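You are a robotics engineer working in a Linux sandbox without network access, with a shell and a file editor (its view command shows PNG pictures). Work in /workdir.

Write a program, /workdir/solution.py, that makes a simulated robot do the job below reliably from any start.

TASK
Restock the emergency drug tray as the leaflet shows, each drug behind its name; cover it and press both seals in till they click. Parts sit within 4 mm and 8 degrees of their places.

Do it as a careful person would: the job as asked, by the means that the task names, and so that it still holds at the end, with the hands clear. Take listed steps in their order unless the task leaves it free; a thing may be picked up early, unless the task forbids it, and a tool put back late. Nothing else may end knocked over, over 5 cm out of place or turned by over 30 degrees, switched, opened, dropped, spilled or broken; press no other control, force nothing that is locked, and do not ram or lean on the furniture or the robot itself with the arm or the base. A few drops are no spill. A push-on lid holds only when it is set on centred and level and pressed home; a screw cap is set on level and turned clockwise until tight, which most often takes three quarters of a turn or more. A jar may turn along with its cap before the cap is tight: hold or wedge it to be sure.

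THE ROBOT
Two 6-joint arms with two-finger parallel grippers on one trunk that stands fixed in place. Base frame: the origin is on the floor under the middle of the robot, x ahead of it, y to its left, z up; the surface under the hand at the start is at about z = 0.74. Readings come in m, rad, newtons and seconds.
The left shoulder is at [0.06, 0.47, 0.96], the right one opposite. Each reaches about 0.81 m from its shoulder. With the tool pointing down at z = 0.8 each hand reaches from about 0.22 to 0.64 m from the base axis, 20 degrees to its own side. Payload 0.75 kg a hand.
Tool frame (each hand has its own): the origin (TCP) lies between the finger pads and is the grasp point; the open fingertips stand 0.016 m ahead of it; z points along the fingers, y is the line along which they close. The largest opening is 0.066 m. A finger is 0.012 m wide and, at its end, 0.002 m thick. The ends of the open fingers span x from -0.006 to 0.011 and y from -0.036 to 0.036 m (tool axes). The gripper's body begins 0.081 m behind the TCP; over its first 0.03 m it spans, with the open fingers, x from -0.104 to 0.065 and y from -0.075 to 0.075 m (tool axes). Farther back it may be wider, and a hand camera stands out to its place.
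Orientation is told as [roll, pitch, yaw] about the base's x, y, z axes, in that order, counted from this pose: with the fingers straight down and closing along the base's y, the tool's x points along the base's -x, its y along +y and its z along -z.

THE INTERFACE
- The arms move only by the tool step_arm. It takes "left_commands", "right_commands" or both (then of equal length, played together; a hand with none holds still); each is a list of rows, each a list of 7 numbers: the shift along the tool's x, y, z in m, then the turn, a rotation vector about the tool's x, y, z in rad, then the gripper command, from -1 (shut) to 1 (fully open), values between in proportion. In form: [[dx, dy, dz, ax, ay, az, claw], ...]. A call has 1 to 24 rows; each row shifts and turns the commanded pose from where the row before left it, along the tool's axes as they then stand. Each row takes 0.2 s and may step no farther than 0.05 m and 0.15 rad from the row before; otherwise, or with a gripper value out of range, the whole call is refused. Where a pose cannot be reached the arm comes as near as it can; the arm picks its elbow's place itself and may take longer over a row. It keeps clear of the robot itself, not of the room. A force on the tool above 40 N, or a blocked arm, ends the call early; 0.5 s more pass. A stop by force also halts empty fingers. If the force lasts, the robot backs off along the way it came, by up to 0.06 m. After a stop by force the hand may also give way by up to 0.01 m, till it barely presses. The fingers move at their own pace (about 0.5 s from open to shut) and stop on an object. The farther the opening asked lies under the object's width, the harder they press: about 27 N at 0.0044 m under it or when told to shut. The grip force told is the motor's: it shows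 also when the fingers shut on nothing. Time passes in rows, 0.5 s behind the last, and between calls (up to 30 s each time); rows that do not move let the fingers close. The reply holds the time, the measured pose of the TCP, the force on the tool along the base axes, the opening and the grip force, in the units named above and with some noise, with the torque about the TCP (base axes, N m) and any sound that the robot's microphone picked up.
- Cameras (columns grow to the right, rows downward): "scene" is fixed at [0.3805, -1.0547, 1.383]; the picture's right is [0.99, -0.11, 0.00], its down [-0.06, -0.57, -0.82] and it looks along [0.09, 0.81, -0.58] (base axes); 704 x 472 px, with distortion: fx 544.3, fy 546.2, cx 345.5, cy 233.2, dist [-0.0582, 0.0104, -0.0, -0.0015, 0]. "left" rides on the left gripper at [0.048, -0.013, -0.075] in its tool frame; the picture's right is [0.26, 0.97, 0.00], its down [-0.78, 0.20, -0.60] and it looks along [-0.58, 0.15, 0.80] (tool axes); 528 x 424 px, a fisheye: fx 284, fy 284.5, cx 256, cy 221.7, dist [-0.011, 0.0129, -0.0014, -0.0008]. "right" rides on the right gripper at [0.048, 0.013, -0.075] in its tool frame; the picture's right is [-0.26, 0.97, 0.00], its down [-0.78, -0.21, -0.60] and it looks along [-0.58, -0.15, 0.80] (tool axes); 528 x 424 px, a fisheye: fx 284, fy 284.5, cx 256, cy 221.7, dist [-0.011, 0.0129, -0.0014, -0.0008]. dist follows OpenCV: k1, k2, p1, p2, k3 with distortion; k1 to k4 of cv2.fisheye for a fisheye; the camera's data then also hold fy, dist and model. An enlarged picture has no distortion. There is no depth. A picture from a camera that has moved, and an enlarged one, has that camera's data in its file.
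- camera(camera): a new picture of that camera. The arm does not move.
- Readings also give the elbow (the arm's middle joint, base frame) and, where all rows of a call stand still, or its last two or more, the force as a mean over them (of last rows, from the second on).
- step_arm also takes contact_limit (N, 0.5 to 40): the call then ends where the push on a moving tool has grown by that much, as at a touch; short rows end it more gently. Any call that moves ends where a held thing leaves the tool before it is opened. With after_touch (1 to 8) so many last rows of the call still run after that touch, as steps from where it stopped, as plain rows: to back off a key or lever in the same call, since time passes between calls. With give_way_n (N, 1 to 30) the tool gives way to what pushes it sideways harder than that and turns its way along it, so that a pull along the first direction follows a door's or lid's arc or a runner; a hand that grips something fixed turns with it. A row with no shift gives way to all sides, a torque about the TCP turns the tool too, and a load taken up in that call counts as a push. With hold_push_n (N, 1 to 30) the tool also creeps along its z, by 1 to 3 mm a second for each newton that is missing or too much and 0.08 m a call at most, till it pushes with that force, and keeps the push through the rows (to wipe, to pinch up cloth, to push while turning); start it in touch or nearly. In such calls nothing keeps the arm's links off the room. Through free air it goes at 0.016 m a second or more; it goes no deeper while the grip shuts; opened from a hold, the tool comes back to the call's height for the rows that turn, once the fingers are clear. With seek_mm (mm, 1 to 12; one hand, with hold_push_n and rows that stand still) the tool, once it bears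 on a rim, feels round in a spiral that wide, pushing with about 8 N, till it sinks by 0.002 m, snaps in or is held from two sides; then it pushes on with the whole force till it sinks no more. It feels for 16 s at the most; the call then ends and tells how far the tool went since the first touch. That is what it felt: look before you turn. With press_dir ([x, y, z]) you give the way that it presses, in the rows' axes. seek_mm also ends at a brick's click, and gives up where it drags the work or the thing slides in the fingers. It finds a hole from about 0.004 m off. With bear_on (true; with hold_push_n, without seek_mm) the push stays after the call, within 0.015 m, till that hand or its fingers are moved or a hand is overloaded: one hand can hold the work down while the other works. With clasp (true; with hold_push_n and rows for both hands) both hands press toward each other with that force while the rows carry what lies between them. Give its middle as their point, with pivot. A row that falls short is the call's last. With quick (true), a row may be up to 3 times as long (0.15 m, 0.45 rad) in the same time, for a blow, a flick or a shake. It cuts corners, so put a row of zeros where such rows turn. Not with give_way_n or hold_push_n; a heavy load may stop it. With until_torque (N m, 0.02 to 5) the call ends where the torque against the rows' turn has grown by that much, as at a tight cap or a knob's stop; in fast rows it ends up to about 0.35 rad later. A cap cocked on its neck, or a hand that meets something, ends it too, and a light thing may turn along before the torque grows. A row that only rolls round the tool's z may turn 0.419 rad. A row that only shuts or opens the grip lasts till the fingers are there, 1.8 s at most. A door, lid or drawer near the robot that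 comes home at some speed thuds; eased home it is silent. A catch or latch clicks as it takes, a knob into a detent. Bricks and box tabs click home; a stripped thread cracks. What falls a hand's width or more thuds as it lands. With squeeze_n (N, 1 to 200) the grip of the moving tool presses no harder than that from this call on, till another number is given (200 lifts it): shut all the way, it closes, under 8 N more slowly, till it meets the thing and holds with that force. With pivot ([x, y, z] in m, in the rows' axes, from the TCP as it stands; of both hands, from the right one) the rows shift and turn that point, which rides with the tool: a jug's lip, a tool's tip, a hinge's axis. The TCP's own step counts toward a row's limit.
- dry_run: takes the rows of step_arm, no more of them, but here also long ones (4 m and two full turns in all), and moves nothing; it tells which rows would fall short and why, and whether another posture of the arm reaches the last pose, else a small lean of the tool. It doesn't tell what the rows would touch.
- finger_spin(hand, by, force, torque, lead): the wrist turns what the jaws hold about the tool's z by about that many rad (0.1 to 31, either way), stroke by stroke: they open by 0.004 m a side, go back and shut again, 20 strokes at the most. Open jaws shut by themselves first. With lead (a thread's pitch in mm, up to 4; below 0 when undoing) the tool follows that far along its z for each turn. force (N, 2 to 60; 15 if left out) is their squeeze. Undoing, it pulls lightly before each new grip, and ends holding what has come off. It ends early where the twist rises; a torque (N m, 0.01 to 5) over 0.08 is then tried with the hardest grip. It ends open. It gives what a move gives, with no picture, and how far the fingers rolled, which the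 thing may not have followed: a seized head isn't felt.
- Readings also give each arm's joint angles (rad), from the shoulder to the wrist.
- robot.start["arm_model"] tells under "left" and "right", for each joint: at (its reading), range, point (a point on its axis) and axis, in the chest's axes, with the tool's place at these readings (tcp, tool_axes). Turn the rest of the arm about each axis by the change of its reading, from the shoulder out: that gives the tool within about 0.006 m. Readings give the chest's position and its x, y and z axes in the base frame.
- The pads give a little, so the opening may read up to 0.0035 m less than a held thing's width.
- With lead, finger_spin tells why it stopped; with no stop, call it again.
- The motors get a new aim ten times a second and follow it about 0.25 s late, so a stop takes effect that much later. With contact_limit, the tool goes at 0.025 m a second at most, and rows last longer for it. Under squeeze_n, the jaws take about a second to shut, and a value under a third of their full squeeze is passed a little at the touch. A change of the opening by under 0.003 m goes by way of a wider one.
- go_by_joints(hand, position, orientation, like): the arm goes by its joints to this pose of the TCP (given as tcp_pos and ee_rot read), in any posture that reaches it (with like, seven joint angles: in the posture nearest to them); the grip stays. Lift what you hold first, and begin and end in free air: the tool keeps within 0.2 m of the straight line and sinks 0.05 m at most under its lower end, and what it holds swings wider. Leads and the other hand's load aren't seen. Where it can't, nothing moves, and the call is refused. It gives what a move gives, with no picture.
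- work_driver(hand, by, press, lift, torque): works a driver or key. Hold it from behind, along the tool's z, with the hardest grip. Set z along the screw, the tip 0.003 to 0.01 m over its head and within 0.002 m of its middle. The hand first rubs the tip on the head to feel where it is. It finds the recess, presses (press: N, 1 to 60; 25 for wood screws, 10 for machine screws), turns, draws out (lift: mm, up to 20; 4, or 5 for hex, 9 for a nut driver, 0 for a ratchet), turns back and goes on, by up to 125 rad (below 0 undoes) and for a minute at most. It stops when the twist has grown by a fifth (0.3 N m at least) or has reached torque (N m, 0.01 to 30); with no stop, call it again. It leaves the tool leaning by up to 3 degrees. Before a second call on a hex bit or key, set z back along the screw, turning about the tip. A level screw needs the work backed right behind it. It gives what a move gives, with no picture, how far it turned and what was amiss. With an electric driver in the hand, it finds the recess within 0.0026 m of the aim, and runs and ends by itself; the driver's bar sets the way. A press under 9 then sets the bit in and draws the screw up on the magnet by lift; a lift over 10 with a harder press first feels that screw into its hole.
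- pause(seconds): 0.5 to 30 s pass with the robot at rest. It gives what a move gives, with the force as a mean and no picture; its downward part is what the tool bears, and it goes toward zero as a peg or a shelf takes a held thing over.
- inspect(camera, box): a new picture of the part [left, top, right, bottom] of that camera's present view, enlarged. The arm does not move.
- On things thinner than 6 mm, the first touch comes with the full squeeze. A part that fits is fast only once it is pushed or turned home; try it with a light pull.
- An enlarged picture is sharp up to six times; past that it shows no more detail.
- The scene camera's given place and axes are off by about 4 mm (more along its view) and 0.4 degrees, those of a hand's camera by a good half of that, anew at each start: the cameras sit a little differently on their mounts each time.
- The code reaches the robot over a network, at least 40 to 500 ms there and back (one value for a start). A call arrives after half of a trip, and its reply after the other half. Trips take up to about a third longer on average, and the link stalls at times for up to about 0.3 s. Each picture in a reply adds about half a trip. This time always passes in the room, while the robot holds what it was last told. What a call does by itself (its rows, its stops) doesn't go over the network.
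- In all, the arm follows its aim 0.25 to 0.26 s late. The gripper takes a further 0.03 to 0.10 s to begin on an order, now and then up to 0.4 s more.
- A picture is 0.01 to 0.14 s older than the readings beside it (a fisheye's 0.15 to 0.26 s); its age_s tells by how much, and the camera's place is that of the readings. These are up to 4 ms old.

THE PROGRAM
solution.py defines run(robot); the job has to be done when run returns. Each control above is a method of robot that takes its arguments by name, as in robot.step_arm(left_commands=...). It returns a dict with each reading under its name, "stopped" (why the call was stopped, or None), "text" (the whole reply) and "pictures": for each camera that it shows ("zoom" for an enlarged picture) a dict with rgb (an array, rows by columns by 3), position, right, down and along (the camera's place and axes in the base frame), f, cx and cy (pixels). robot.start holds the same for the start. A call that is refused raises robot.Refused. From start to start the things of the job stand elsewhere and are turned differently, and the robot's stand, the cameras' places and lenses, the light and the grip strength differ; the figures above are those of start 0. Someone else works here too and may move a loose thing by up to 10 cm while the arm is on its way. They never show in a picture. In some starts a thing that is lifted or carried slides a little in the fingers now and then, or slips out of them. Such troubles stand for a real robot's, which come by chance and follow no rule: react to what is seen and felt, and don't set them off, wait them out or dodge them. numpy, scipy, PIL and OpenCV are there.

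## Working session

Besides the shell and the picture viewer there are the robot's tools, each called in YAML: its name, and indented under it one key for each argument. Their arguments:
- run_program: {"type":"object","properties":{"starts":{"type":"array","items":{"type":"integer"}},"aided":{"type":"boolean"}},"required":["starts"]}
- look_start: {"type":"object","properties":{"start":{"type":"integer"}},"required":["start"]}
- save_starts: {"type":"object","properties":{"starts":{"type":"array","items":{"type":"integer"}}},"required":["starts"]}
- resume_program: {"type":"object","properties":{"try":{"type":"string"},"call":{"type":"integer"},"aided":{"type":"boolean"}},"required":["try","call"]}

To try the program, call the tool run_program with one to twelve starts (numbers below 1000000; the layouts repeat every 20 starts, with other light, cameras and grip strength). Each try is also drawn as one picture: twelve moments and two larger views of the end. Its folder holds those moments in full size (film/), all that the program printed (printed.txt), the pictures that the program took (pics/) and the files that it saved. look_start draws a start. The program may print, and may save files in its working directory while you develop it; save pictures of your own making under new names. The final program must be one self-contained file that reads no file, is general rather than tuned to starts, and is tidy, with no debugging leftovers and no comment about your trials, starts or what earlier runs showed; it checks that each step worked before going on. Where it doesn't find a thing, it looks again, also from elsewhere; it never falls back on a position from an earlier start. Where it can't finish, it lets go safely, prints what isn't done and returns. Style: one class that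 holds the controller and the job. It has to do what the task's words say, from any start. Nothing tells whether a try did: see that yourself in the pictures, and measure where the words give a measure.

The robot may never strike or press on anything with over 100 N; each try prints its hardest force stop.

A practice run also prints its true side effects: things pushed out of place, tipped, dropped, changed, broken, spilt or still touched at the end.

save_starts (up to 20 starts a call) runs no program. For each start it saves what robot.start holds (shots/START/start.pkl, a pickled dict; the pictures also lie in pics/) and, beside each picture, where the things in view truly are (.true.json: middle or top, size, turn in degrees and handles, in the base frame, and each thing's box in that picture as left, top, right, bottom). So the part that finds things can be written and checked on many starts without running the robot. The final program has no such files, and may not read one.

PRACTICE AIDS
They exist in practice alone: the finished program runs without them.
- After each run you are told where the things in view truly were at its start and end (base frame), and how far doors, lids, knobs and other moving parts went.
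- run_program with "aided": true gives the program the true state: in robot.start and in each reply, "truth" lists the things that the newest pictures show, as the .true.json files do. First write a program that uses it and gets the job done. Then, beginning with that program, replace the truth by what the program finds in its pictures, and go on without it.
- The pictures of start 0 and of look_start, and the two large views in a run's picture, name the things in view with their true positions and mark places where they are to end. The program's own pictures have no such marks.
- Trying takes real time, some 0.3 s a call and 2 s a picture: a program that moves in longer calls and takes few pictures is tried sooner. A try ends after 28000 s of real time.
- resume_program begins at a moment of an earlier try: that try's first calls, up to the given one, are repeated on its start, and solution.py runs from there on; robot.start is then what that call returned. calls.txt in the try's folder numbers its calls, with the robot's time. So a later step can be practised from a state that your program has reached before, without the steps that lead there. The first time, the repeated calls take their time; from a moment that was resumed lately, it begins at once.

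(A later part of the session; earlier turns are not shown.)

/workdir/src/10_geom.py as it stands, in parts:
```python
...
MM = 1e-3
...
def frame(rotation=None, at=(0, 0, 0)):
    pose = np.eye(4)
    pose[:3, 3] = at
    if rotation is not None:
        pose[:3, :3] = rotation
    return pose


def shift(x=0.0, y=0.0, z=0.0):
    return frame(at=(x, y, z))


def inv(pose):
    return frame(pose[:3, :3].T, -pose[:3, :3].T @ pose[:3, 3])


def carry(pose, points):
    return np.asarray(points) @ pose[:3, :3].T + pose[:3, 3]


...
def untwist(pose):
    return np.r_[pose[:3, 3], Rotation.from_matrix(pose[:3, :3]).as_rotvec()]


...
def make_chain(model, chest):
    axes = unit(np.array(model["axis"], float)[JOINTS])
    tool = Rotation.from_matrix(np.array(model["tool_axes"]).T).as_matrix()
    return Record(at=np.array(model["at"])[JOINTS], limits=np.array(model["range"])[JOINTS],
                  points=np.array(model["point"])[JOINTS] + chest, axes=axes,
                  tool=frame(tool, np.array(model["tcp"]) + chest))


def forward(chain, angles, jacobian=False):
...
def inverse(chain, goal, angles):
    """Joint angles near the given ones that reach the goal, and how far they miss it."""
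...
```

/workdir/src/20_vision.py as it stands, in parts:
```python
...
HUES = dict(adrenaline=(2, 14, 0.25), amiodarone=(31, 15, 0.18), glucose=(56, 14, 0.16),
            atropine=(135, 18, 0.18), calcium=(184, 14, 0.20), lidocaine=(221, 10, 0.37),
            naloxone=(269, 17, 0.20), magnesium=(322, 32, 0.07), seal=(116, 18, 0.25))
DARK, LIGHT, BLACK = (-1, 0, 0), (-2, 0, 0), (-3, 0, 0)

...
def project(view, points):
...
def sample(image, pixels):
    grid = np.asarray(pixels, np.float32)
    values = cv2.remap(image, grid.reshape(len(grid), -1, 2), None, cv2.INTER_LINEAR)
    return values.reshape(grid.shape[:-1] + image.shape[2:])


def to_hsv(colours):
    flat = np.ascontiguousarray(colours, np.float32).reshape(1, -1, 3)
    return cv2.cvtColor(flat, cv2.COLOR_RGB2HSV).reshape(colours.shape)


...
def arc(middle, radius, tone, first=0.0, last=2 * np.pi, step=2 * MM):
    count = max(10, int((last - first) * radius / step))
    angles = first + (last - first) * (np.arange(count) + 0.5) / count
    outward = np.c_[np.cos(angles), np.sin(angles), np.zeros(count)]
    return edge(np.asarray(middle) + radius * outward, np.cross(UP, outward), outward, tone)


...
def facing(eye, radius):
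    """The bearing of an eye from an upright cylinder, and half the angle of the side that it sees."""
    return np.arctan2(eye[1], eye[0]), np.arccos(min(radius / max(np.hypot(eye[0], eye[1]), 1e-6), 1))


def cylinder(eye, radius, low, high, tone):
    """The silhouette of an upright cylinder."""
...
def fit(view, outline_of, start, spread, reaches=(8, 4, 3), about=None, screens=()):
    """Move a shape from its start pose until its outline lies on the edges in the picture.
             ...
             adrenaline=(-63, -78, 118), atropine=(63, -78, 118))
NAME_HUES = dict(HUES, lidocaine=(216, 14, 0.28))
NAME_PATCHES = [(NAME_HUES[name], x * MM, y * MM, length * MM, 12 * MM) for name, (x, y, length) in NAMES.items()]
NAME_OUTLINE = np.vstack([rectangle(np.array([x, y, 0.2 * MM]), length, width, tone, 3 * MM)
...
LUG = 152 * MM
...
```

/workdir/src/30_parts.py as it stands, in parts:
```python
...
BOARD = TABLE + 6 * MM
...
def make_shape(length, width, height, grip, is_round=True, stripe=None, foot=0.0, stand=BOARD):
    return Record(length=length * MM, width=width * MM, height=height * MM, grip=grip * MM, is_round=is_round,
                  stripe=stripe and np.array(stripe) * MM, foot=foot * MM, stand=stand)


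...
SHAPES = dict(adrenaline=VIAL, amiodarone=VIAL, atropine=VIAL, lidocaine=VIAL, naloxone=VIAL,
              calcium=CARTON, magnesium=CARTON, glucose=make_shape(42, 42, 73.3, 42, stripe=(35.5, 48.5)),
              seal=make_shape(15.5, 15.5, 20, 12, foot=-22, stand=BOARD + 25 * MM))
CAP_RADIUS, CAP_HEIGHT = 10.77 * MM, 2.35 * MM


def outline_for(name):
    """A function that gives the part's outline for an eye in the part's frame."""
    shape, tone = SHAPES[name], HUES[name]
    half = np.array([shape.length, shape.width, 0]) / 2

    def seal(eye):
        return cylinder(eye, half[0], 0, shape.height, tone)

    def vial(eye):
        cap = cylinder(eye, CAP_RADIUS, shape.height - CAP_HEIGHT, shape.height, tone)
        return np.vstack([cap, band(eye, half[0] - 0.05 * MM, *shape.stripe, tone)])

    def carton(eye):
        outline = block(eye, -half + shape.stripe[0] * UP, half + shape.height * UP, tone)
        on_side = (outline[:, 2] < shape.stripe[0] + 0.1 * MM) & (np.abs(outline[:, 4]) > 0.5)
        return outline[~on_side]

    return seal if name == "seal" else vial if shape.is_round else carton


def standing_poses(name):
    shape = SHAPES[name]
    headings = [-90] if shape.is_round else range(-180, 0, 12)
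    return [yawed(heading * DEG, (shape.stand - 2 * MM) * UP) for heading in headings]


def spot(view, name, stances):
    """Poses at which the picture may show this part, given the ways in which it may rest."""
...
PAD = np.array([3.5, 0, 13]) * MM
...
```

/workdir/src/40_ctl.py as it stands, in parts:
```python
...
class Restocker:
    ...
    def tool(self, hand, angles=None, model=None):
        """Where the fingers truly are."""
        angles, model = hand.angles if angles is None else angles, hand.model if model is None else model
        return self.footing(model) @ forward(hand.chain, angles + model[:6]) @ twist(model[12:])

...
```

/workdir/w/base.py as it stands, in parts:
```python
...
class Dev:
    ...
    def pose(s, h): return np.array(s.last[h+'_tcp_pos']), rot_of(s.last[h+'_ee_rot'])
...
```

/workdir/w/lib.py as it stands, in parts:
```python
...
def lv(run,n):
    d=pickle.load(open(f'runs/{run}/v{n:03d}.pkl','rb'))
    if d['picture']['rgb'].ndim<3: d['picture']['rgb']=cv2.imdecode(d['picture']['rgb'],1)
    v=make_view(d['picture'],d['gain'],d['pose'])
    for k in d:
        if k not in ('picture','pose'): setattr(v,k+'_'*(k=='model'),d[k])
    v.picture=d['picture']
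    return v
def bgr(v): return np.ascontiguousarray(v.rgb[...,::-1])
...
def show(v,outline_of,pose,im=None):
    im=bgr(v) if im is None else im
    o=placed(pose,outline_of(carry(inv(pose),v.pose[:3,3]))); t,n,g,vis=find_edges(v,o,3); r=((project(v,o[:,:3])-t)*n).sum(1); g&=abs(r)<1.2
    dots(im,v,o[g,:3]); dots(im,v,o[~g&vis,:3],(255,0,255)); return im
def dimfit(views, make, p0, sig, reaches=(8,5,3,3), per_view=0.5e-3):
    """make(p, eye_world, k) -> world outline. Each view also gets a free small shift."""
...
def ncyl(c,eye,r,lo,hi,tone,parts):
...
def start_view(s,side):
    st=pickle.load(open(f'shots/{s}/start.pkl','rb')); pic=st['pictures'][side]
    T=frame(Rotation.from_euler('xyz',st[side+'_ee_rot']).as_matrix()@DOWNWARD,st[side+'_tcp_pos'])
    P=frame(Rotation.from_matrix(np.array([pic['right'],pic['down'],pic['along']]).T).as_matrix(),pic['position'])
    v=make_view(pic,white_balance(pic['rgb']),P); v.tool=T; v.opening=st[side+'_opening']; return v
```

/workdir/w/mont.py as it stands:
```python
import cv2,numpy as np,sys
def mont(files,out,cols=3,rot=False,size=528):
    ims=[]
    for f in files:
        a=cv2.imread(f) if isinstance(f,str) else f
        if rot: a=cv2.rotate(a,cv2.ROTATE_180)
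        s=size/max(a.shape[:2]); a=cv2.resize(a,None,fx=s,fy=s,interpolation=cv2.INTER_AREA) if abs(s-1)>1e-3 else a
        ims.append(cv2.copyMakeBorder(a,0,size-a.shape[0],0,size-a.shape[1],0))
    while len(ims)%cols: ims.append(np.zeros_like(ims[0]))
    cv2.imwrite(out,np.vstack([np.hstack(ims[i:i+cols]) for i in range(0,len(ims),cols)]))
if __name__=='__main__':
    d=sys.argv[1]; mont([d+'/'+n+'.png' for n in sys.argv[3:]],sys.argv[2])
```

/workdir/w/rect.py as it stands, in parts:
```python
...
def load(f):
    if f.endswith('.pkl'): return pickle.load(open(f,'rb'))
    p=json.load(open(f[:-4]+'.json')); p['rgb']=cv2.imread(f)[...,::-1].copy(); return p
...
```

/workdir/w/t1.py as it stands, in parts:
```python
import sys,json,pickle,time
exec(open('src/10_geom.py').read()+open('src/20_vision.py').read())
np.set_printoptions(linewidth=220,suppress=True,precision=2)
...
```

View /workdir/pics/tmp.png

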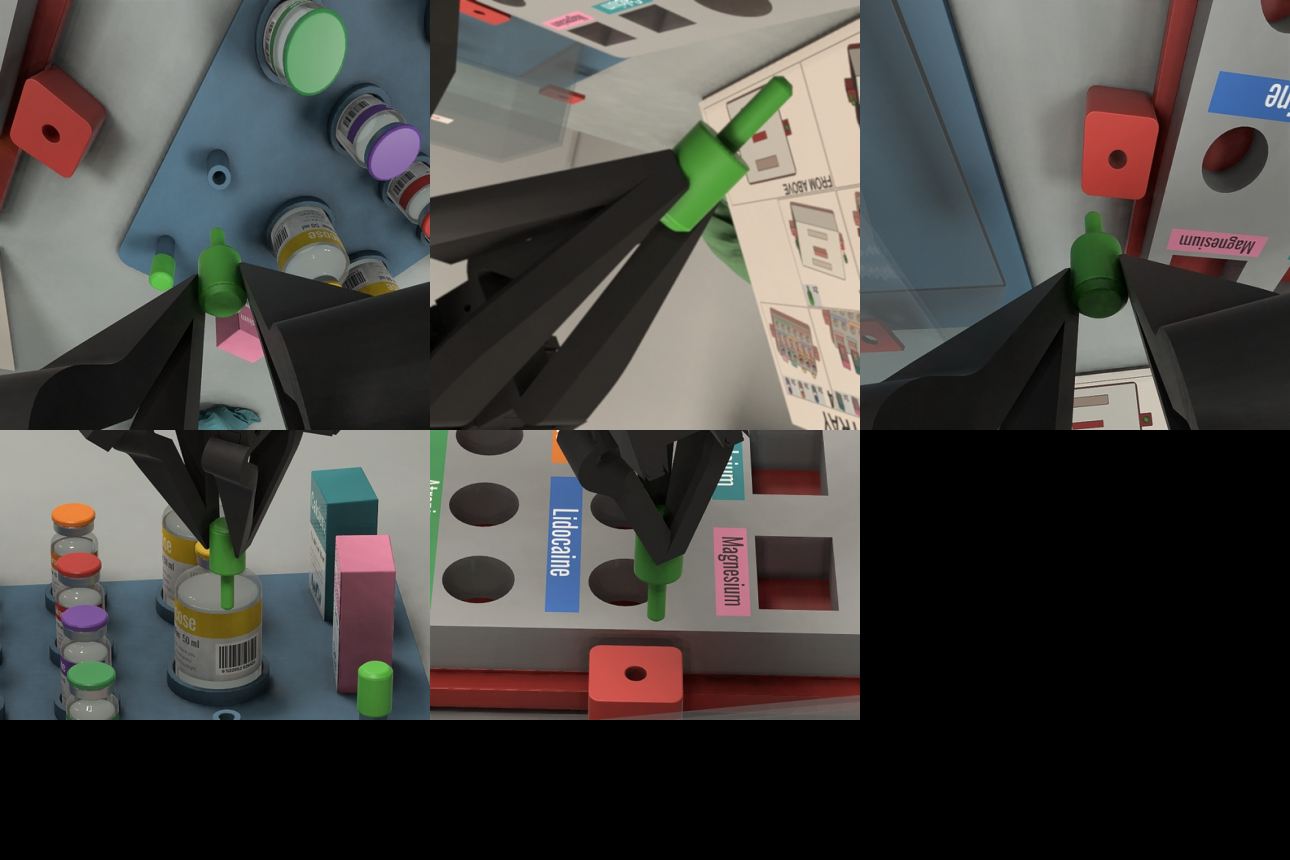

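```bash
cd /workdir && cat > w/lagfit.py <<'E'
exec(open('w/lib.py').read())
def lagdata(run,side,last=9999):
    s=int(run.split('start')[1])%20
    st=pickle.load(open(f'shots/{s}/start.pkl','rb')); ch=make_chain(st['arm_model'][side],np.array(st['chest position']))
    L=[l for l in pickle.load(open(f'runs/{run}/log.pkl','rb')) if l['call']<=last]; D=[]
    for a,b in zip(L,L[1:]):
        if np.allclose(a[side]['cmd'],b[side]['cmd']): continue
        q=b[side]['q']; c=inverse(ch,b[side]['cmd'],q)[0]; T,Jm=forward(ch,q,True); w=carry(T,[0,0,-0.12])
        g=np.cross(Jm[3:].T,w-T[:3,3])[:,2]+Jm[2]; g[0]=np.linalg.norm((w-ch.points[1])[:2])
        D.append((b['call'],(c-q)*1e3,q-a[side]['q'],g))
    return [np.array(x) for x in zip(*D)]
if __name__=='__main__':
  for run,side,last in (('008_start0','right',999),('008_start0','left',999),('011_start0','right',66),('010_start1','right',999)):
    c,lag,dq,g=lagdata(run,side,last); print(run,side)
    for j in range(6):
        o=f' j{j}'
        for s in (-1,1):
            m=dq[:,j]*s>0.03
            if m.sum()>5:
                A=np.c_[np.ones(m.sum()),g[m,j]-g[:,j].mean()]; x=np.linalg.lstsq(A,lag[m,j],rcond=None)[0]
                o+=f' | {s:+d} n{m.sum():3d} mean {x[0]:6.1f} slope {x[1]:6.1f} (g {g[:,j].mean():.2f}+-{g[m,j].std():.2f}) sd {lag[m,j].std():.1f}->{(lag[m,j]-A@x).std():.1f}'
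        print(o)
E
python3 w/lagfit.py
cat > w/a9.py <<'E'
exec(open('w/lib.py').read())
t=HUES['seal']
V=[lv('011_start0',n) for n in (22,25)]
for v in V:
    B=v.tool@v.hold; f=fit(v,outline_for('seal'),B,[3,.5,3,.6,5,.6],(16,10,6,4,3),about=v.tool@frame(at=PAD)); print(f.count,f.share,untwist(inv(B)@f.pose)*1e3); v.B=f.pose
v=lv('011_start0',23); im=cv2.resize(bgr(v)[60:300,270:460],None,fx=4,fy=4,interpolation=cv2.INTER_CUBIC)
s=pickle.load(open('runs/011_start0/s1.pkl','rb')); a=np.ascontiguousarray(np.asarray(s['rgb'])[...,::-1]); print(a.shape,s['f'],s['position'],V[0].B[:3,3])
b=cv2.resize(a[130:310,310:430],None,fx=5.333,fy=5.333,interpolation=cv2.INTER_CUBIC)
cv2.imwrite('pics/tmp.png',np.hstack([im,b[:960]]))
E
python3 w/a9.py
```

```text
008_start0 right
 j0 | -1 n 14 mean    0.3 slope   -6.8 (g 0.49+-0.11) sd 3.9->3.8 | +1 n 11 mean    1.8 slope  -35.2 (g 0.49+-0.07) sd 4.2->3.4
 j1 | -1 n 25 mean  -19.2 slope   85.2 (g -0.49+-0.10) sd 10.1->5.3 | +1 n 27 mean    6.2 slope  -10.5 (g -0.49+-0.06) sd 4.5->4.4
 j2 | -1 n 27 mean   -8.1 slope   90.3 (g -0.28+-0.02) sd 8.5->8.3 | +1 n 22 mean    1.9 slope  126.4 (g -0.28+-0.02) sd 5.1->4.6
 j3 | -1 n 17 mean   -0.1 slope -508.6 (g 0.00+-0.01) sd 11.2->9.7 | +1 n 15 mean    1.6 slope -387.5 (g 0.00+-0.01) sd 8.8->8.3
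 j4 | -1 n 33 mean   -6.5 slope   11.9 (g -0.02+-0.01) sd 7.2->7.2 | +1 n 25 mean    0.7 slope  334.4 (g -0.02+-0.01) sd 5.9->5.0
 j5 | -1 n 20 mean   -5.6 slope -778449.6 (g -0.00+-0.00) sd 7.0->5.3 | +1 n 21 mean    0.9 slope 457668.9 (g -0.00+-0.00) sd 9.0->8.7
008_start0 left
 j0 | -1 n  8 mean    4.1 slope   54.1 (g 0.54+-0.11) sd 6.2->2.3 | +1 n  9 mean    1.3 slope  -14.7 (g 0.54+-0.09) sd 4.8->4.6
 j1 | -1 n 15 mean  -21.6 slope   72.7 (g -0.54+-0.13) sd 13.8->10.4 | +1 n 15 mean    5.7 slope   50.1 (g -0.54+-0.04) sd 5.7->5.4
 j2 | -1 n 15 mean   -7.3 slope -429.5 (g -0.31+-0.01) sd 10.6->9.9 | +1 n 15 mean    3.4 slope  707.1 (g -0.31+-0.01) sd 11.5->9.8
 j3 | -1 n 14 mean    0.2 slope -218.0 (g -0.01+-0.01) sd 7.1->6.5 | +1 n  9 mean   -1.5 slope  295.3 (g -0.01+-0.01) sd 9.3->8.2
 j4 | -1 n 15 mean   -7.0 slope   80.3 (g -0.02+-0.01) sd 5.7->5.7 | +1 n 17 mean   -5.3 slope  779.6 (g -0.02+-0.01) sd 8.4->7.0
 j5 | -1 n 13 mean   -6.7 slope 628694.0 (g 0.00+-0.00) sd 7.8->7.3 | +1 n 16 mean    4.5 slope 371661.5 (g 0.00+-0.00) sd 5.8->5.7
011_start0 right
 j0
 j1
 j2
 j3
 j4 | -1 n  7 mean   -7.9 slope  530.3 (g -0.02+-0.01) sd 5.8->4.4
 j5
010_start1 right
 j0
 j1 | +1 n  7 mean    7.2 slope   21.1 (g -0.52+-0.05) sd 1.8->1.5
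 j2
 j3
 j4 | -1 n  9 mean   -1.5 slope -436.2 (g -0.03+-0.01) sd 4.0->3.2
 j5
29 0.8787878787878788 [ 0.26 -0.76  0.5  72.77 73.28 -0.59]
27 0.8181818181818182 [ 0.25 -0.86 -0.1  57.66 70.22 -0.08]
(474, 704, 3) 4293.0 [ 0.38 -1.05  1.38] [ 0.49 -0.03  0.85]
```

View /workdir/pics/tmp.png

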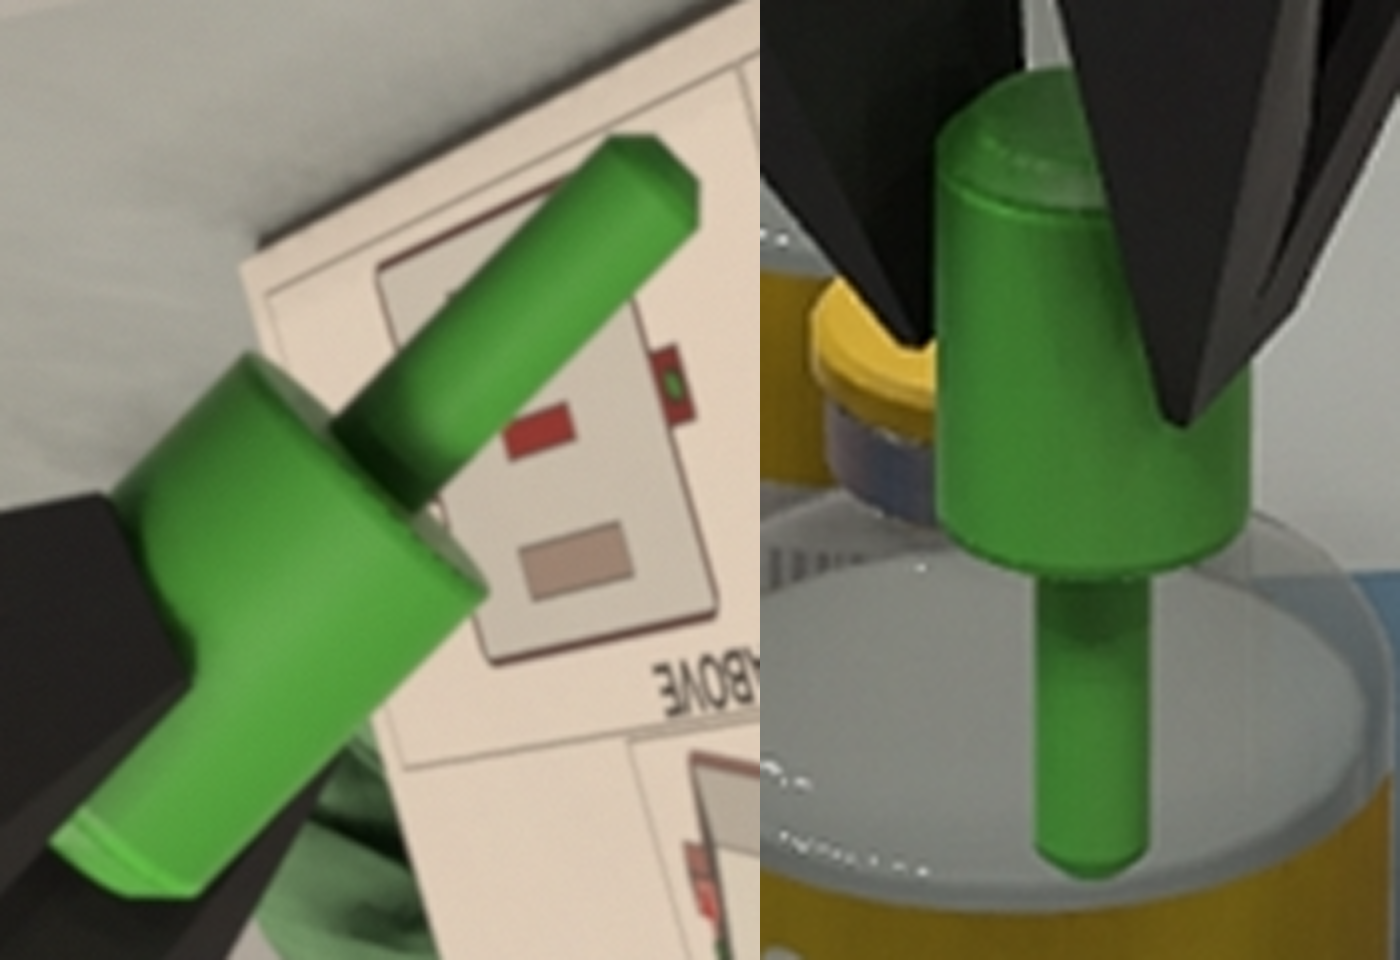

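```bash
cd /workdir
cat > w/a9.py <<'E'
exec(open('w/lib.py').read())
t=HUES['seal']
V=[lv('008_start0',n) for n in (6,7,11)]+[lv('011_start0',n) for n in (20,21)]
S=[]
for v in V:
    c=[fit(v,outline_for('seal'),p,[4,4,1,.3,.3,.01],(9,6,4,3)) for p in spot(v,'seal',standing_poses('seal'))]
    S+=[(v,f.pose[:3,3]) for f in c if f.share>.6 and f.count>20]; print([(f.count,round(f.share,2),(f.pose[:3,3]*1e3).round(1)) for f in c])
p,s,o=dimfit([x[0] for x in S],lambda p,eye,k:ncyl(S[k][1],eye,p[0],p[1],p[2],t,['top','foot','sides']),[.0078,.771,.791],[.001,.003,.003]); print(p*1e3,s*1e3)
for n in (10,11,12):
    v=lv('008_start0',n); print('view',n)
    for name in SHAPES:
        c=[fit(v,outline_for(name),p,[4,4,1,.3,.3,.01 if SHAPES[name].is_round else 10],(9,6,4,3)) for p in spot(v,name,standing_poses(name))]
        print('  ',name[:5],[(f.count,round(f.share,2),*(f.pose[:2,3]*1e3).round().astype(int).tolist()) for f in c])
mont([bgr(lv('008_start0',n)) for n in (10,11,12)],'pics/tmp.png',3,size=430)
E
python3 w/a9.py | sed 's/np.float64//g'
```

```text
[(42, (0.74), array([567.1, -26.8, 771.5])), (51, (0.89), array([498.2, -30.8, 773.1])), (16, (0.28), array([439.6, -48.7, 768.6])), (29, (0.5), array([ 430. , -357.3,  768.8]))]
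[(57, (1.0), array([494.7, -25.8, 769.9])), (28, (1.0), array([564.1, -25.9, 768.9])), (11, (0.19), array([439.5, -37.4, 768.9]))]
[(56, (0.98), array([563.8, -23.4, 768.5])), (56, (0.98), array([495.2, -23.1, 769. ])), (16, (0.28), array([430.9, -33.2, 769. ]))]
[(57, (1.0), array([496.9, -25.5, 768. ])), (57, (1.0), array([565.3, -25.5, 768.2])), (29, (0.51), array([320.9, 132.6, 769.1])), (26, (0.45), array([382.7, 139.6, 769. ])), (19, (0.33), array([436.9, -35.9, 769. ]))]
[(57, (1.0), array([494.6, -24.6, 772.2])), (30, (0.94), array([563.8, -23.7, 770.1]))]
n 537 in 505 rms 0.38
[  7.78 769.16 789.15] [0.03 0.43 0.42]
view 10
   adren [(76, (0.76), 323, 28), (77, (0.77), 323, 28), (96, (0.94), 434, 82), (68, (0.69), 378, -26), (68, (0.69), 378, -26), (96, (0.94), 434, 82), (18, (0.17), 536, -124)]
   amiod [(89, (0.87), 433, 137), (89, (0.87), 433, 137), (67, (0.66), 323, -26), (67, (0.66), 323, -26)]
   atrop [(50, (1.0), 378, 137), (47, (0.94), 323, 137), (87, (0.84), 434, -26), (87, (0.84), 434, -26)]
   lidoc [(37, (0.74), 323, 82), (63, (0.62), 378, 28)]
   nalox [(91, (0.89), 434, 28), (91, (0.89), 434, 28), (63, (0.63), 378, 82)]
   calci [(19, (0.58), 797, 144), (27, (0.64), 785, 140), (20, (0.29), 492, -235)]
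   magne [(64, (0.93), 569, 52)]
   gluco [(106, (0.75), 498, 52), (81, (0.66), 498, 128)]
   seal [(57, (1.0), 565, -23), (56, (0.98), 497, -23), (26, (0.45), 382, 141), (28, (0.48), 320, 134), (21, (0.37), 437, -34)]
view 11
   adren [(50, (1.0), 433, 83), (48, (0.46), 810, -273), (46, (0.44), 809, -272), (44, (0.42), 812, -260)]
   amiod [(31, (0.97), 433, 136)]
   atrop [(82, (0.8), 433, -25), (82, (0.8), 433, -25)]
   lidoc []
   nalox [(69, (0.69), 433, 28), (69, (0.69), 433, 28)]
   calci [(79, (0.99), 567, 125), (16, (0.24), 798, 106), (21, (0.66), 798, 214)]
   magne [(68, (0.99), 567, 52)]
   gluco [(117, (0.87), 497, 128), (121, (0.89), 498, 52)]
   seal [(56, (0.98), 564, -23), (56, (0.98), 495, -23), (16, (0.28), 431, -33)]
view 12
   adren [(50, (1.0), 323, 28), (95, (0.93), 379, -26), (93, (0.91), 379, -26), (49, (0.47), 690, -238), (26, (0.25), 562, -508), (17, (0.16), 531, -137), (20, (0.19), 531, -199)]
   amiod [(83, (0.83), 323, -26), (84, (0.84), 323, -26)]
   atrop [(95, (0.93), 434, -26), (95, (0.93), 434, -26)]
   lidoc [(57, (0.55), 380, 28)]
   nalox [(94, (0.92), 435, 29), (69, (0.87), 379, 82), (94, (0.92), 435, 29), (68, (0.86), 378, 82)]
   calci []
   magne [(25, (0.37), 480, -302)]
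   gluco []
   seal [(57, (1.0), 498, -23), (57, (1.0), 566, -23), (10, (0.18), 441, -32)]
```

View /workdir/pics/tmp.png

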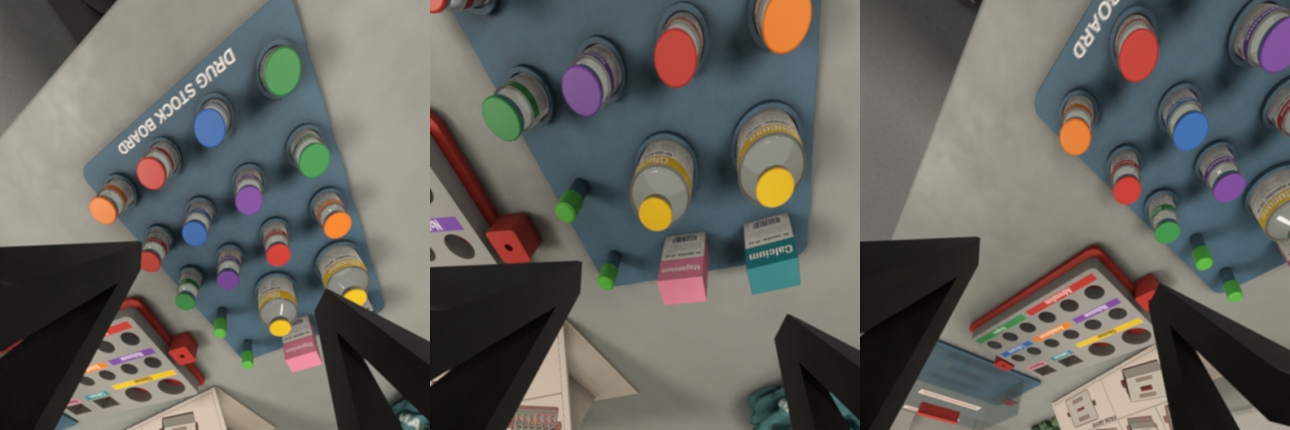

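```bash
cd /workdir && cat > w/a9.py <<'E'
exec(open('w/lib.py').read())
np.set_printoptions(formatter={'float':lambda x:f'{x:.2f}'})
def stats(v,pose):
    c=carry(pose,[0,0,.052]); a=np.linspace(0,6.28,24); ring=np.c_[np.cos(a),np.sin(a),0*a]
    i=to_hsv(sample(v.image,project(v,c+ring*.008)[None]))[0]; o=to_hsv(sample(v.image,project(v,np.r_[c[:2],.746]+ring*.024)[None]))[0]
    o=o[(abs(o[:,0]-208)<25)&(o[:,1]>.15)]
    f=lambda x:f'h{np.median(x[:,0]):.0f} s{np.median(x[:,1]):.2f} v{np.median(x[:,2]):.0f}'
    return f(i)+' | '+(f(o)+f' smax{np.percentile(o[:,1],90):.2f} hmax{np.percentile(o[:,0],90):.0f}' if len(o) else '')
old=HUES['lidocaine']
def best(v):
    HUES['lidocaine']=(217,16,0.42)
    c=[fit(v,outline_for('lidocaine'),p,[4,4,4,.3,.3,.01],(9,6,4,3)) for p in spot(v,'lidocaine',standing_poses('lidocaine'))]
    return sorted(c,key=lambda f:-f.share)[:1]
for s in range(20):
    v=start_view(s,'left')
    for f in best(v): print(s,f.count,round(f.share,2),stats(v,f.pose))
for n in (10,12,13,16,20):
    v=lv('008_start0',n)
    for f in best(v): print('v',n,f.count,round(f.share,2),stats(v,f.pose))
E
python3 w/a9.py
```

```text
0 49 0.98 h218 s0.57 v214 | h208 s0.30 v127 smax0.34 hmax211
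1 47 0.46 h216 s0.58 v229 | h208 s0.34 v147 smax0.59 hmax216
2 48 0.96 h217 s0.57 v215 | h207 s0.31 v133 smax0.34 hmax209
3 48 0.47 h217 s0.60 v224 | h208 s0.33 v139 smax0.61 hmax216
4 48 0.96 h217 s0.60 v190 | h208 s0.34 v103 smax0.36 hmax209
5 49 0.98 h217 s0.57 v208 | h208 s0.31 v131 smax0.40 hmax211
6 48 0.96 h217 s0.58 v200 | h208 s0.33 v119 smax0.36 hmax209
7 48 0.96 h217 s0.60 v209 | h208 s0.32 v137 smax0.54 hmax215
8 44 0.88 h217 s0.58 v180 | h209 s0.32 v109 smax0.35 hmax210
9 48 0.94 h217 s0.60 v182 | h208 s0.36 v107 smax0.49 hmax214
10 45 0.9 h217 s0.57 v207 | h208 s0.33 v120 smax0.34 hmax210
11 44 0.88 h213 s0.52 v250 | h209 s0.31 v173 smax0.38 hmax211
12 24 1.0 h218 s0.51 v232 | h208 s0.31 v126 smax0.35 hmax210
13 50 1.0 h217 s0.62 v199 | h209 s0.33 v121 smax0.61 hmax217
14 49 0.98 h217 s0.60 v194 | h208 s0.34 v105 smax0.48 hmax213
15 47 0.92 h217 s0.57 v240 | h208 s0.30 v150 smax0.54 hmax216
16 48 0.47 h217 s0.62 v207 | h208 s0.35 v129 smax0.63 hmax216
17 46 0.92 h219 s0.57 v186 | h208 s0.29 v112 smax0.31 hmax209
18 12 1.0 h0 s0.00 v0 | h207 s0.33 v91 smax0.35 hmax209
19 48 0.96 h217 s0.56 v235 | h207 s0.30 v147 smax0.35 hmax210
v 10 43 0.86 h219 s0.56 v185 | h208 s0.30 v109 smax0.30 hmax209
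v 12 55 0.53 h217 s0.65 v186 | h208 s0.34 v110 smax0.65 hmax217
v 20 73 0.72 h218 s0.61 v180 | h207 s0.35 v104 smax0.60 hmax218
```

```bash
cd /workdir && python3 - <<'E'
p='src/20_vision.py'; s=open(p).read()
s=s.replace("lidocaine=(221, 10, 0.37)","lidocaine=(217, 14, 0.43)")
s=s.replace("NAME_HUES = dict(HUES, lidocaine=(216, 14, 0.28))\n","").replace("NAME_HUES","PRINT_HUES")
s=s.replace("DARK, LIGHT, BLACK =","PRINT_HUES = dict(HUES, lidocaine=(216, 14, 0.28))\nDARK, LIGHT, BLACK =")
s=s.rstrip()+'''


def lug_outline(eye, end):
    """The far side of the hole in one of the tray's lugs, which shows through the cover's lug too."""
    middle = np.array([end * LUG, 0, 0])
    toward = facing(eye - middle, 0)[0]
    return arc(middle, 3.6 * MM, DARK, toward + 2, toward + 2 * np.pi - 2, MM)
'''
open(p,'w').write(s)
p='src/30_parts.py'; s=open(p).read()
s=s.replace("seal=make_shape(15.5, 15.5, 20, 12, foot=-22, stand=BOARD + 25 * MM))","seal=make_shape(15.7, 15.7, 22, 14, foot=-20, stand=BOARD + 24 * MM))")
s=s.replace("CAP_RADIUS, CAP_HEIGHT = 10.77 * MM, 2.35 * MM","CAP_RADIUS, CAP_HEIGHT = 10.77 * MM, 2.35 * MM\nPIN_RADIUS = 2.85 * MM")
s=s.replace('''def outline_for(name):
    """A function that gives the part's outline for an eye in the part's frame."""''','''def outline_for(name, bare=False):
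    """A function that gives the part's outline for an eye in its frame. A bare seal shows its pin."""''')
s=s.replace('''        return cylinder(eye, half[0], 0, shape.height, tone)
''','''        head = cylinder(eye, half[0], 0, shape.height - 2 * MM, tone)
        if not bare:
            return head
        pin = cylinder(eye, PIN_RADIUS, shape.foot + 1.2 * MM, 0, tone)
        toward = facing(eye, 0)[0]
        before_pin = (head[:, 2] < 0.1 * MM) & (np.abs(head[:, :2] @ [-np.sin(toward), np.cos(toward)]) < PIN_RADIUS + 0.5 * MM)
        at_head = pin[:, :3] + (eye - pin[:, :3]) * (pin[:, 2:3] / np.minimum(pin[:, 2:3] - eye[2], -MM))
        return np.vstack([head[~before_pin], pin[np.hypot(at_head[:, 0], at_head[:, 1]) > half[0] + 0.7 * MM]])
''')
s=s.replace("*shape.stripe, tone)])","*shape.stripe, PRINT_HUES[name])])")
open(p,'w').write(s)
E
cat > w/a9.py <<'E'
exec(open('w/lib.py').read())
for s in (1,3,16,11,12):
    v=start_view(s,'left'); print([(f.count,round(float(f.share),2)) for f in [fit(v,outline_for('lidocaine'),p,[4,4,4,.3,.3,.01],(9,6,4,3)) for p in spot(v,'lidocaine',standing_poses('lidocaine'))]])
for n in (10,12):
    v=lv('008_start0',n); print([(f.count,round(float(f.share),2)) for f in [fit(v,outline_for('lidocaine'),p,[4,4,1,.3,.3,.01],(9,6,4,3)) for p in spot(v,'lidocaine',standing_poses('lidocaine'))]])
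out=[]
for n in (22,25):
    v=lv('011_start0',n); B=v.tool@v.hold@shift(z=-.002); f=fit(v,outline_for('seal',True),B,[3,.5,3,.6,5,.6],(16,10,6,4,3),about=v.tool@frame(at=PAD)); print(f.count,f.share,untwist(inv(B)@f.pose)*1e3, f.doubt*1e3)
    im=show(v,outline_for('seal',True),f.pose); p=project(v,f.pose[:3,3]).astype(int); out.append(cv2.resize(im[p[1]-70:p[1]+90,p[0]-60:p[0]+60],None,fx=3,fy=3))
cv2.imwrite('pics/tmp.png',np.hstack(out))
E
python3 w/a9.py
```

```text
[(64, 0.63), (49, 0.48)]
[(48, 0.47)]
[(48, 0.47), (38, 0.37)]
[(44, 0.88), (50, 0.49)]
[(24, 1.0), (82, 0.8), (81, 0.79)]
[(50, 1.0), (88, 0.86)]
[(91, 0.88)]
45 0.9183673469387755 [-0.47  0.22  0.54 16.18 18.08 -0.04] [ 0.16  0.07  0.28  3.79  4.54 10.07]
45 0.9574468085106383 [-0.4   0.09  0.09 16.43 15.14 -0.09] [ 0.15  0.08  0.27  3.81  4.12 10.07]
```

View /workdir/pics/tmp.png

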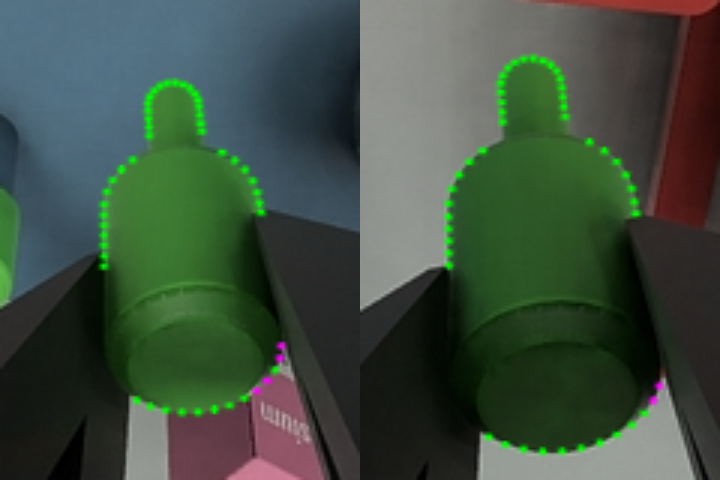

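```bash
cd /workdir && cat > w/a9.py <<'E'
exec(open('w/lib.py').read())
for run,side,last in (('008_start0','right',999),('008_start0','left',999),('010_start1','right',999)):
    s=int(run.split('start')[1])%20
    st=pickle.load(open(f'shots/{s}/start.pkl','rb')); ch=make_chain(st['arm_model'][side],np.array(st['chest position']))
    L=pickle.load(open(f'runs/{run}/log.pkl','rb')); A=[];B=[]
    for a,b in zip(L,L[1:]):
        if np.allclose(a[side]['cmd'],b[side]['cmd']): continue
        q=b[side]['q']; c=inverse(ch,b[side]['cmd'],q)[0]; T,J=forward(ch,q,True)
        A.append(c-q); B.append(J.T@np.r_[b[side+'_contact_force'],b[side+'_wrist_torque']])
    A=np.array(A);B=np.array(B); print(run,side,len(A))
    for j in range(6):
        k=np.polyfit(A[:,j],B[:,j],1); print('  ',j,k,'corr',np.corrcoef(A[:,j],B[:,j])[0,1].round(2),'sd tau',B[:,j].std().round(2),'sd lag',(A[:,j].std()*1e3).round(1))
E
python3 w/a9.py
```

```text
008_start0 right 151
   0 [-25.39  -0.  ] corr -0.23 sd tau 0.35 sd lag 3.2
   1 [-97.05  -0.3 ] corr -0.71 sd tau 1.58 sd lag 11.6
   2 [-84.81  -0.07] corr -0.54 sd tau 1.37 sd lag 8.7
   3 [ 0.09 -0.  ] corr 0.01 sd tau 0.11 sd lag 9.3
   4 [-22.79  -0.04] corr -0.18 sd tau 0.81 sd lag 6.6
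   5 [-2.07 -0.  ] corr -0.34 sd tau 0.04 sd lag 7.2
008_start0 left 53
   0 [-6.46 -0.09] corr -0.06 sd tau 0.5 sd lag 4.5
   1 [-66.37  -0.13] corr -0.58 sd tau 1.54 sd lag 13.5
   2 [-93.62   0.82] corr -0.58 sd tau 2.03 sd lag 12.5
   3 [6.16 0.04] corr 0.27 sd tau 0.18 sd lag 7.9
   4 [-39.66   0.07] corr -0.21 sd tau 1.37 sd lag 7.3
   5 [-2.74 -0.  ] corr -0.5 sd tau 0.04 sd lag 7.5
010_start1 right 68
   0 [-31.54  -0.  ] corr -0.43 sd tau 0.31 sd lag 4.2
   1 [17.91 -1.6 ] corr 0.1 sd tau 0.49 sd lag 2.7
   2 [-31.89  -0.91] corr -0.28 sd tau 0.63 sd lag 5.6
   3 [4.07 0.  ] corr 0.47 sd tau 0.09 sd lag 10.7
   4 [-4.89 -0.28] corr -0.06 sd tau 0.37 sd lag 4.2
   5 [-5.28 -0.01] corr -0.86 sd tau 0.06 sd lag 10.6
```

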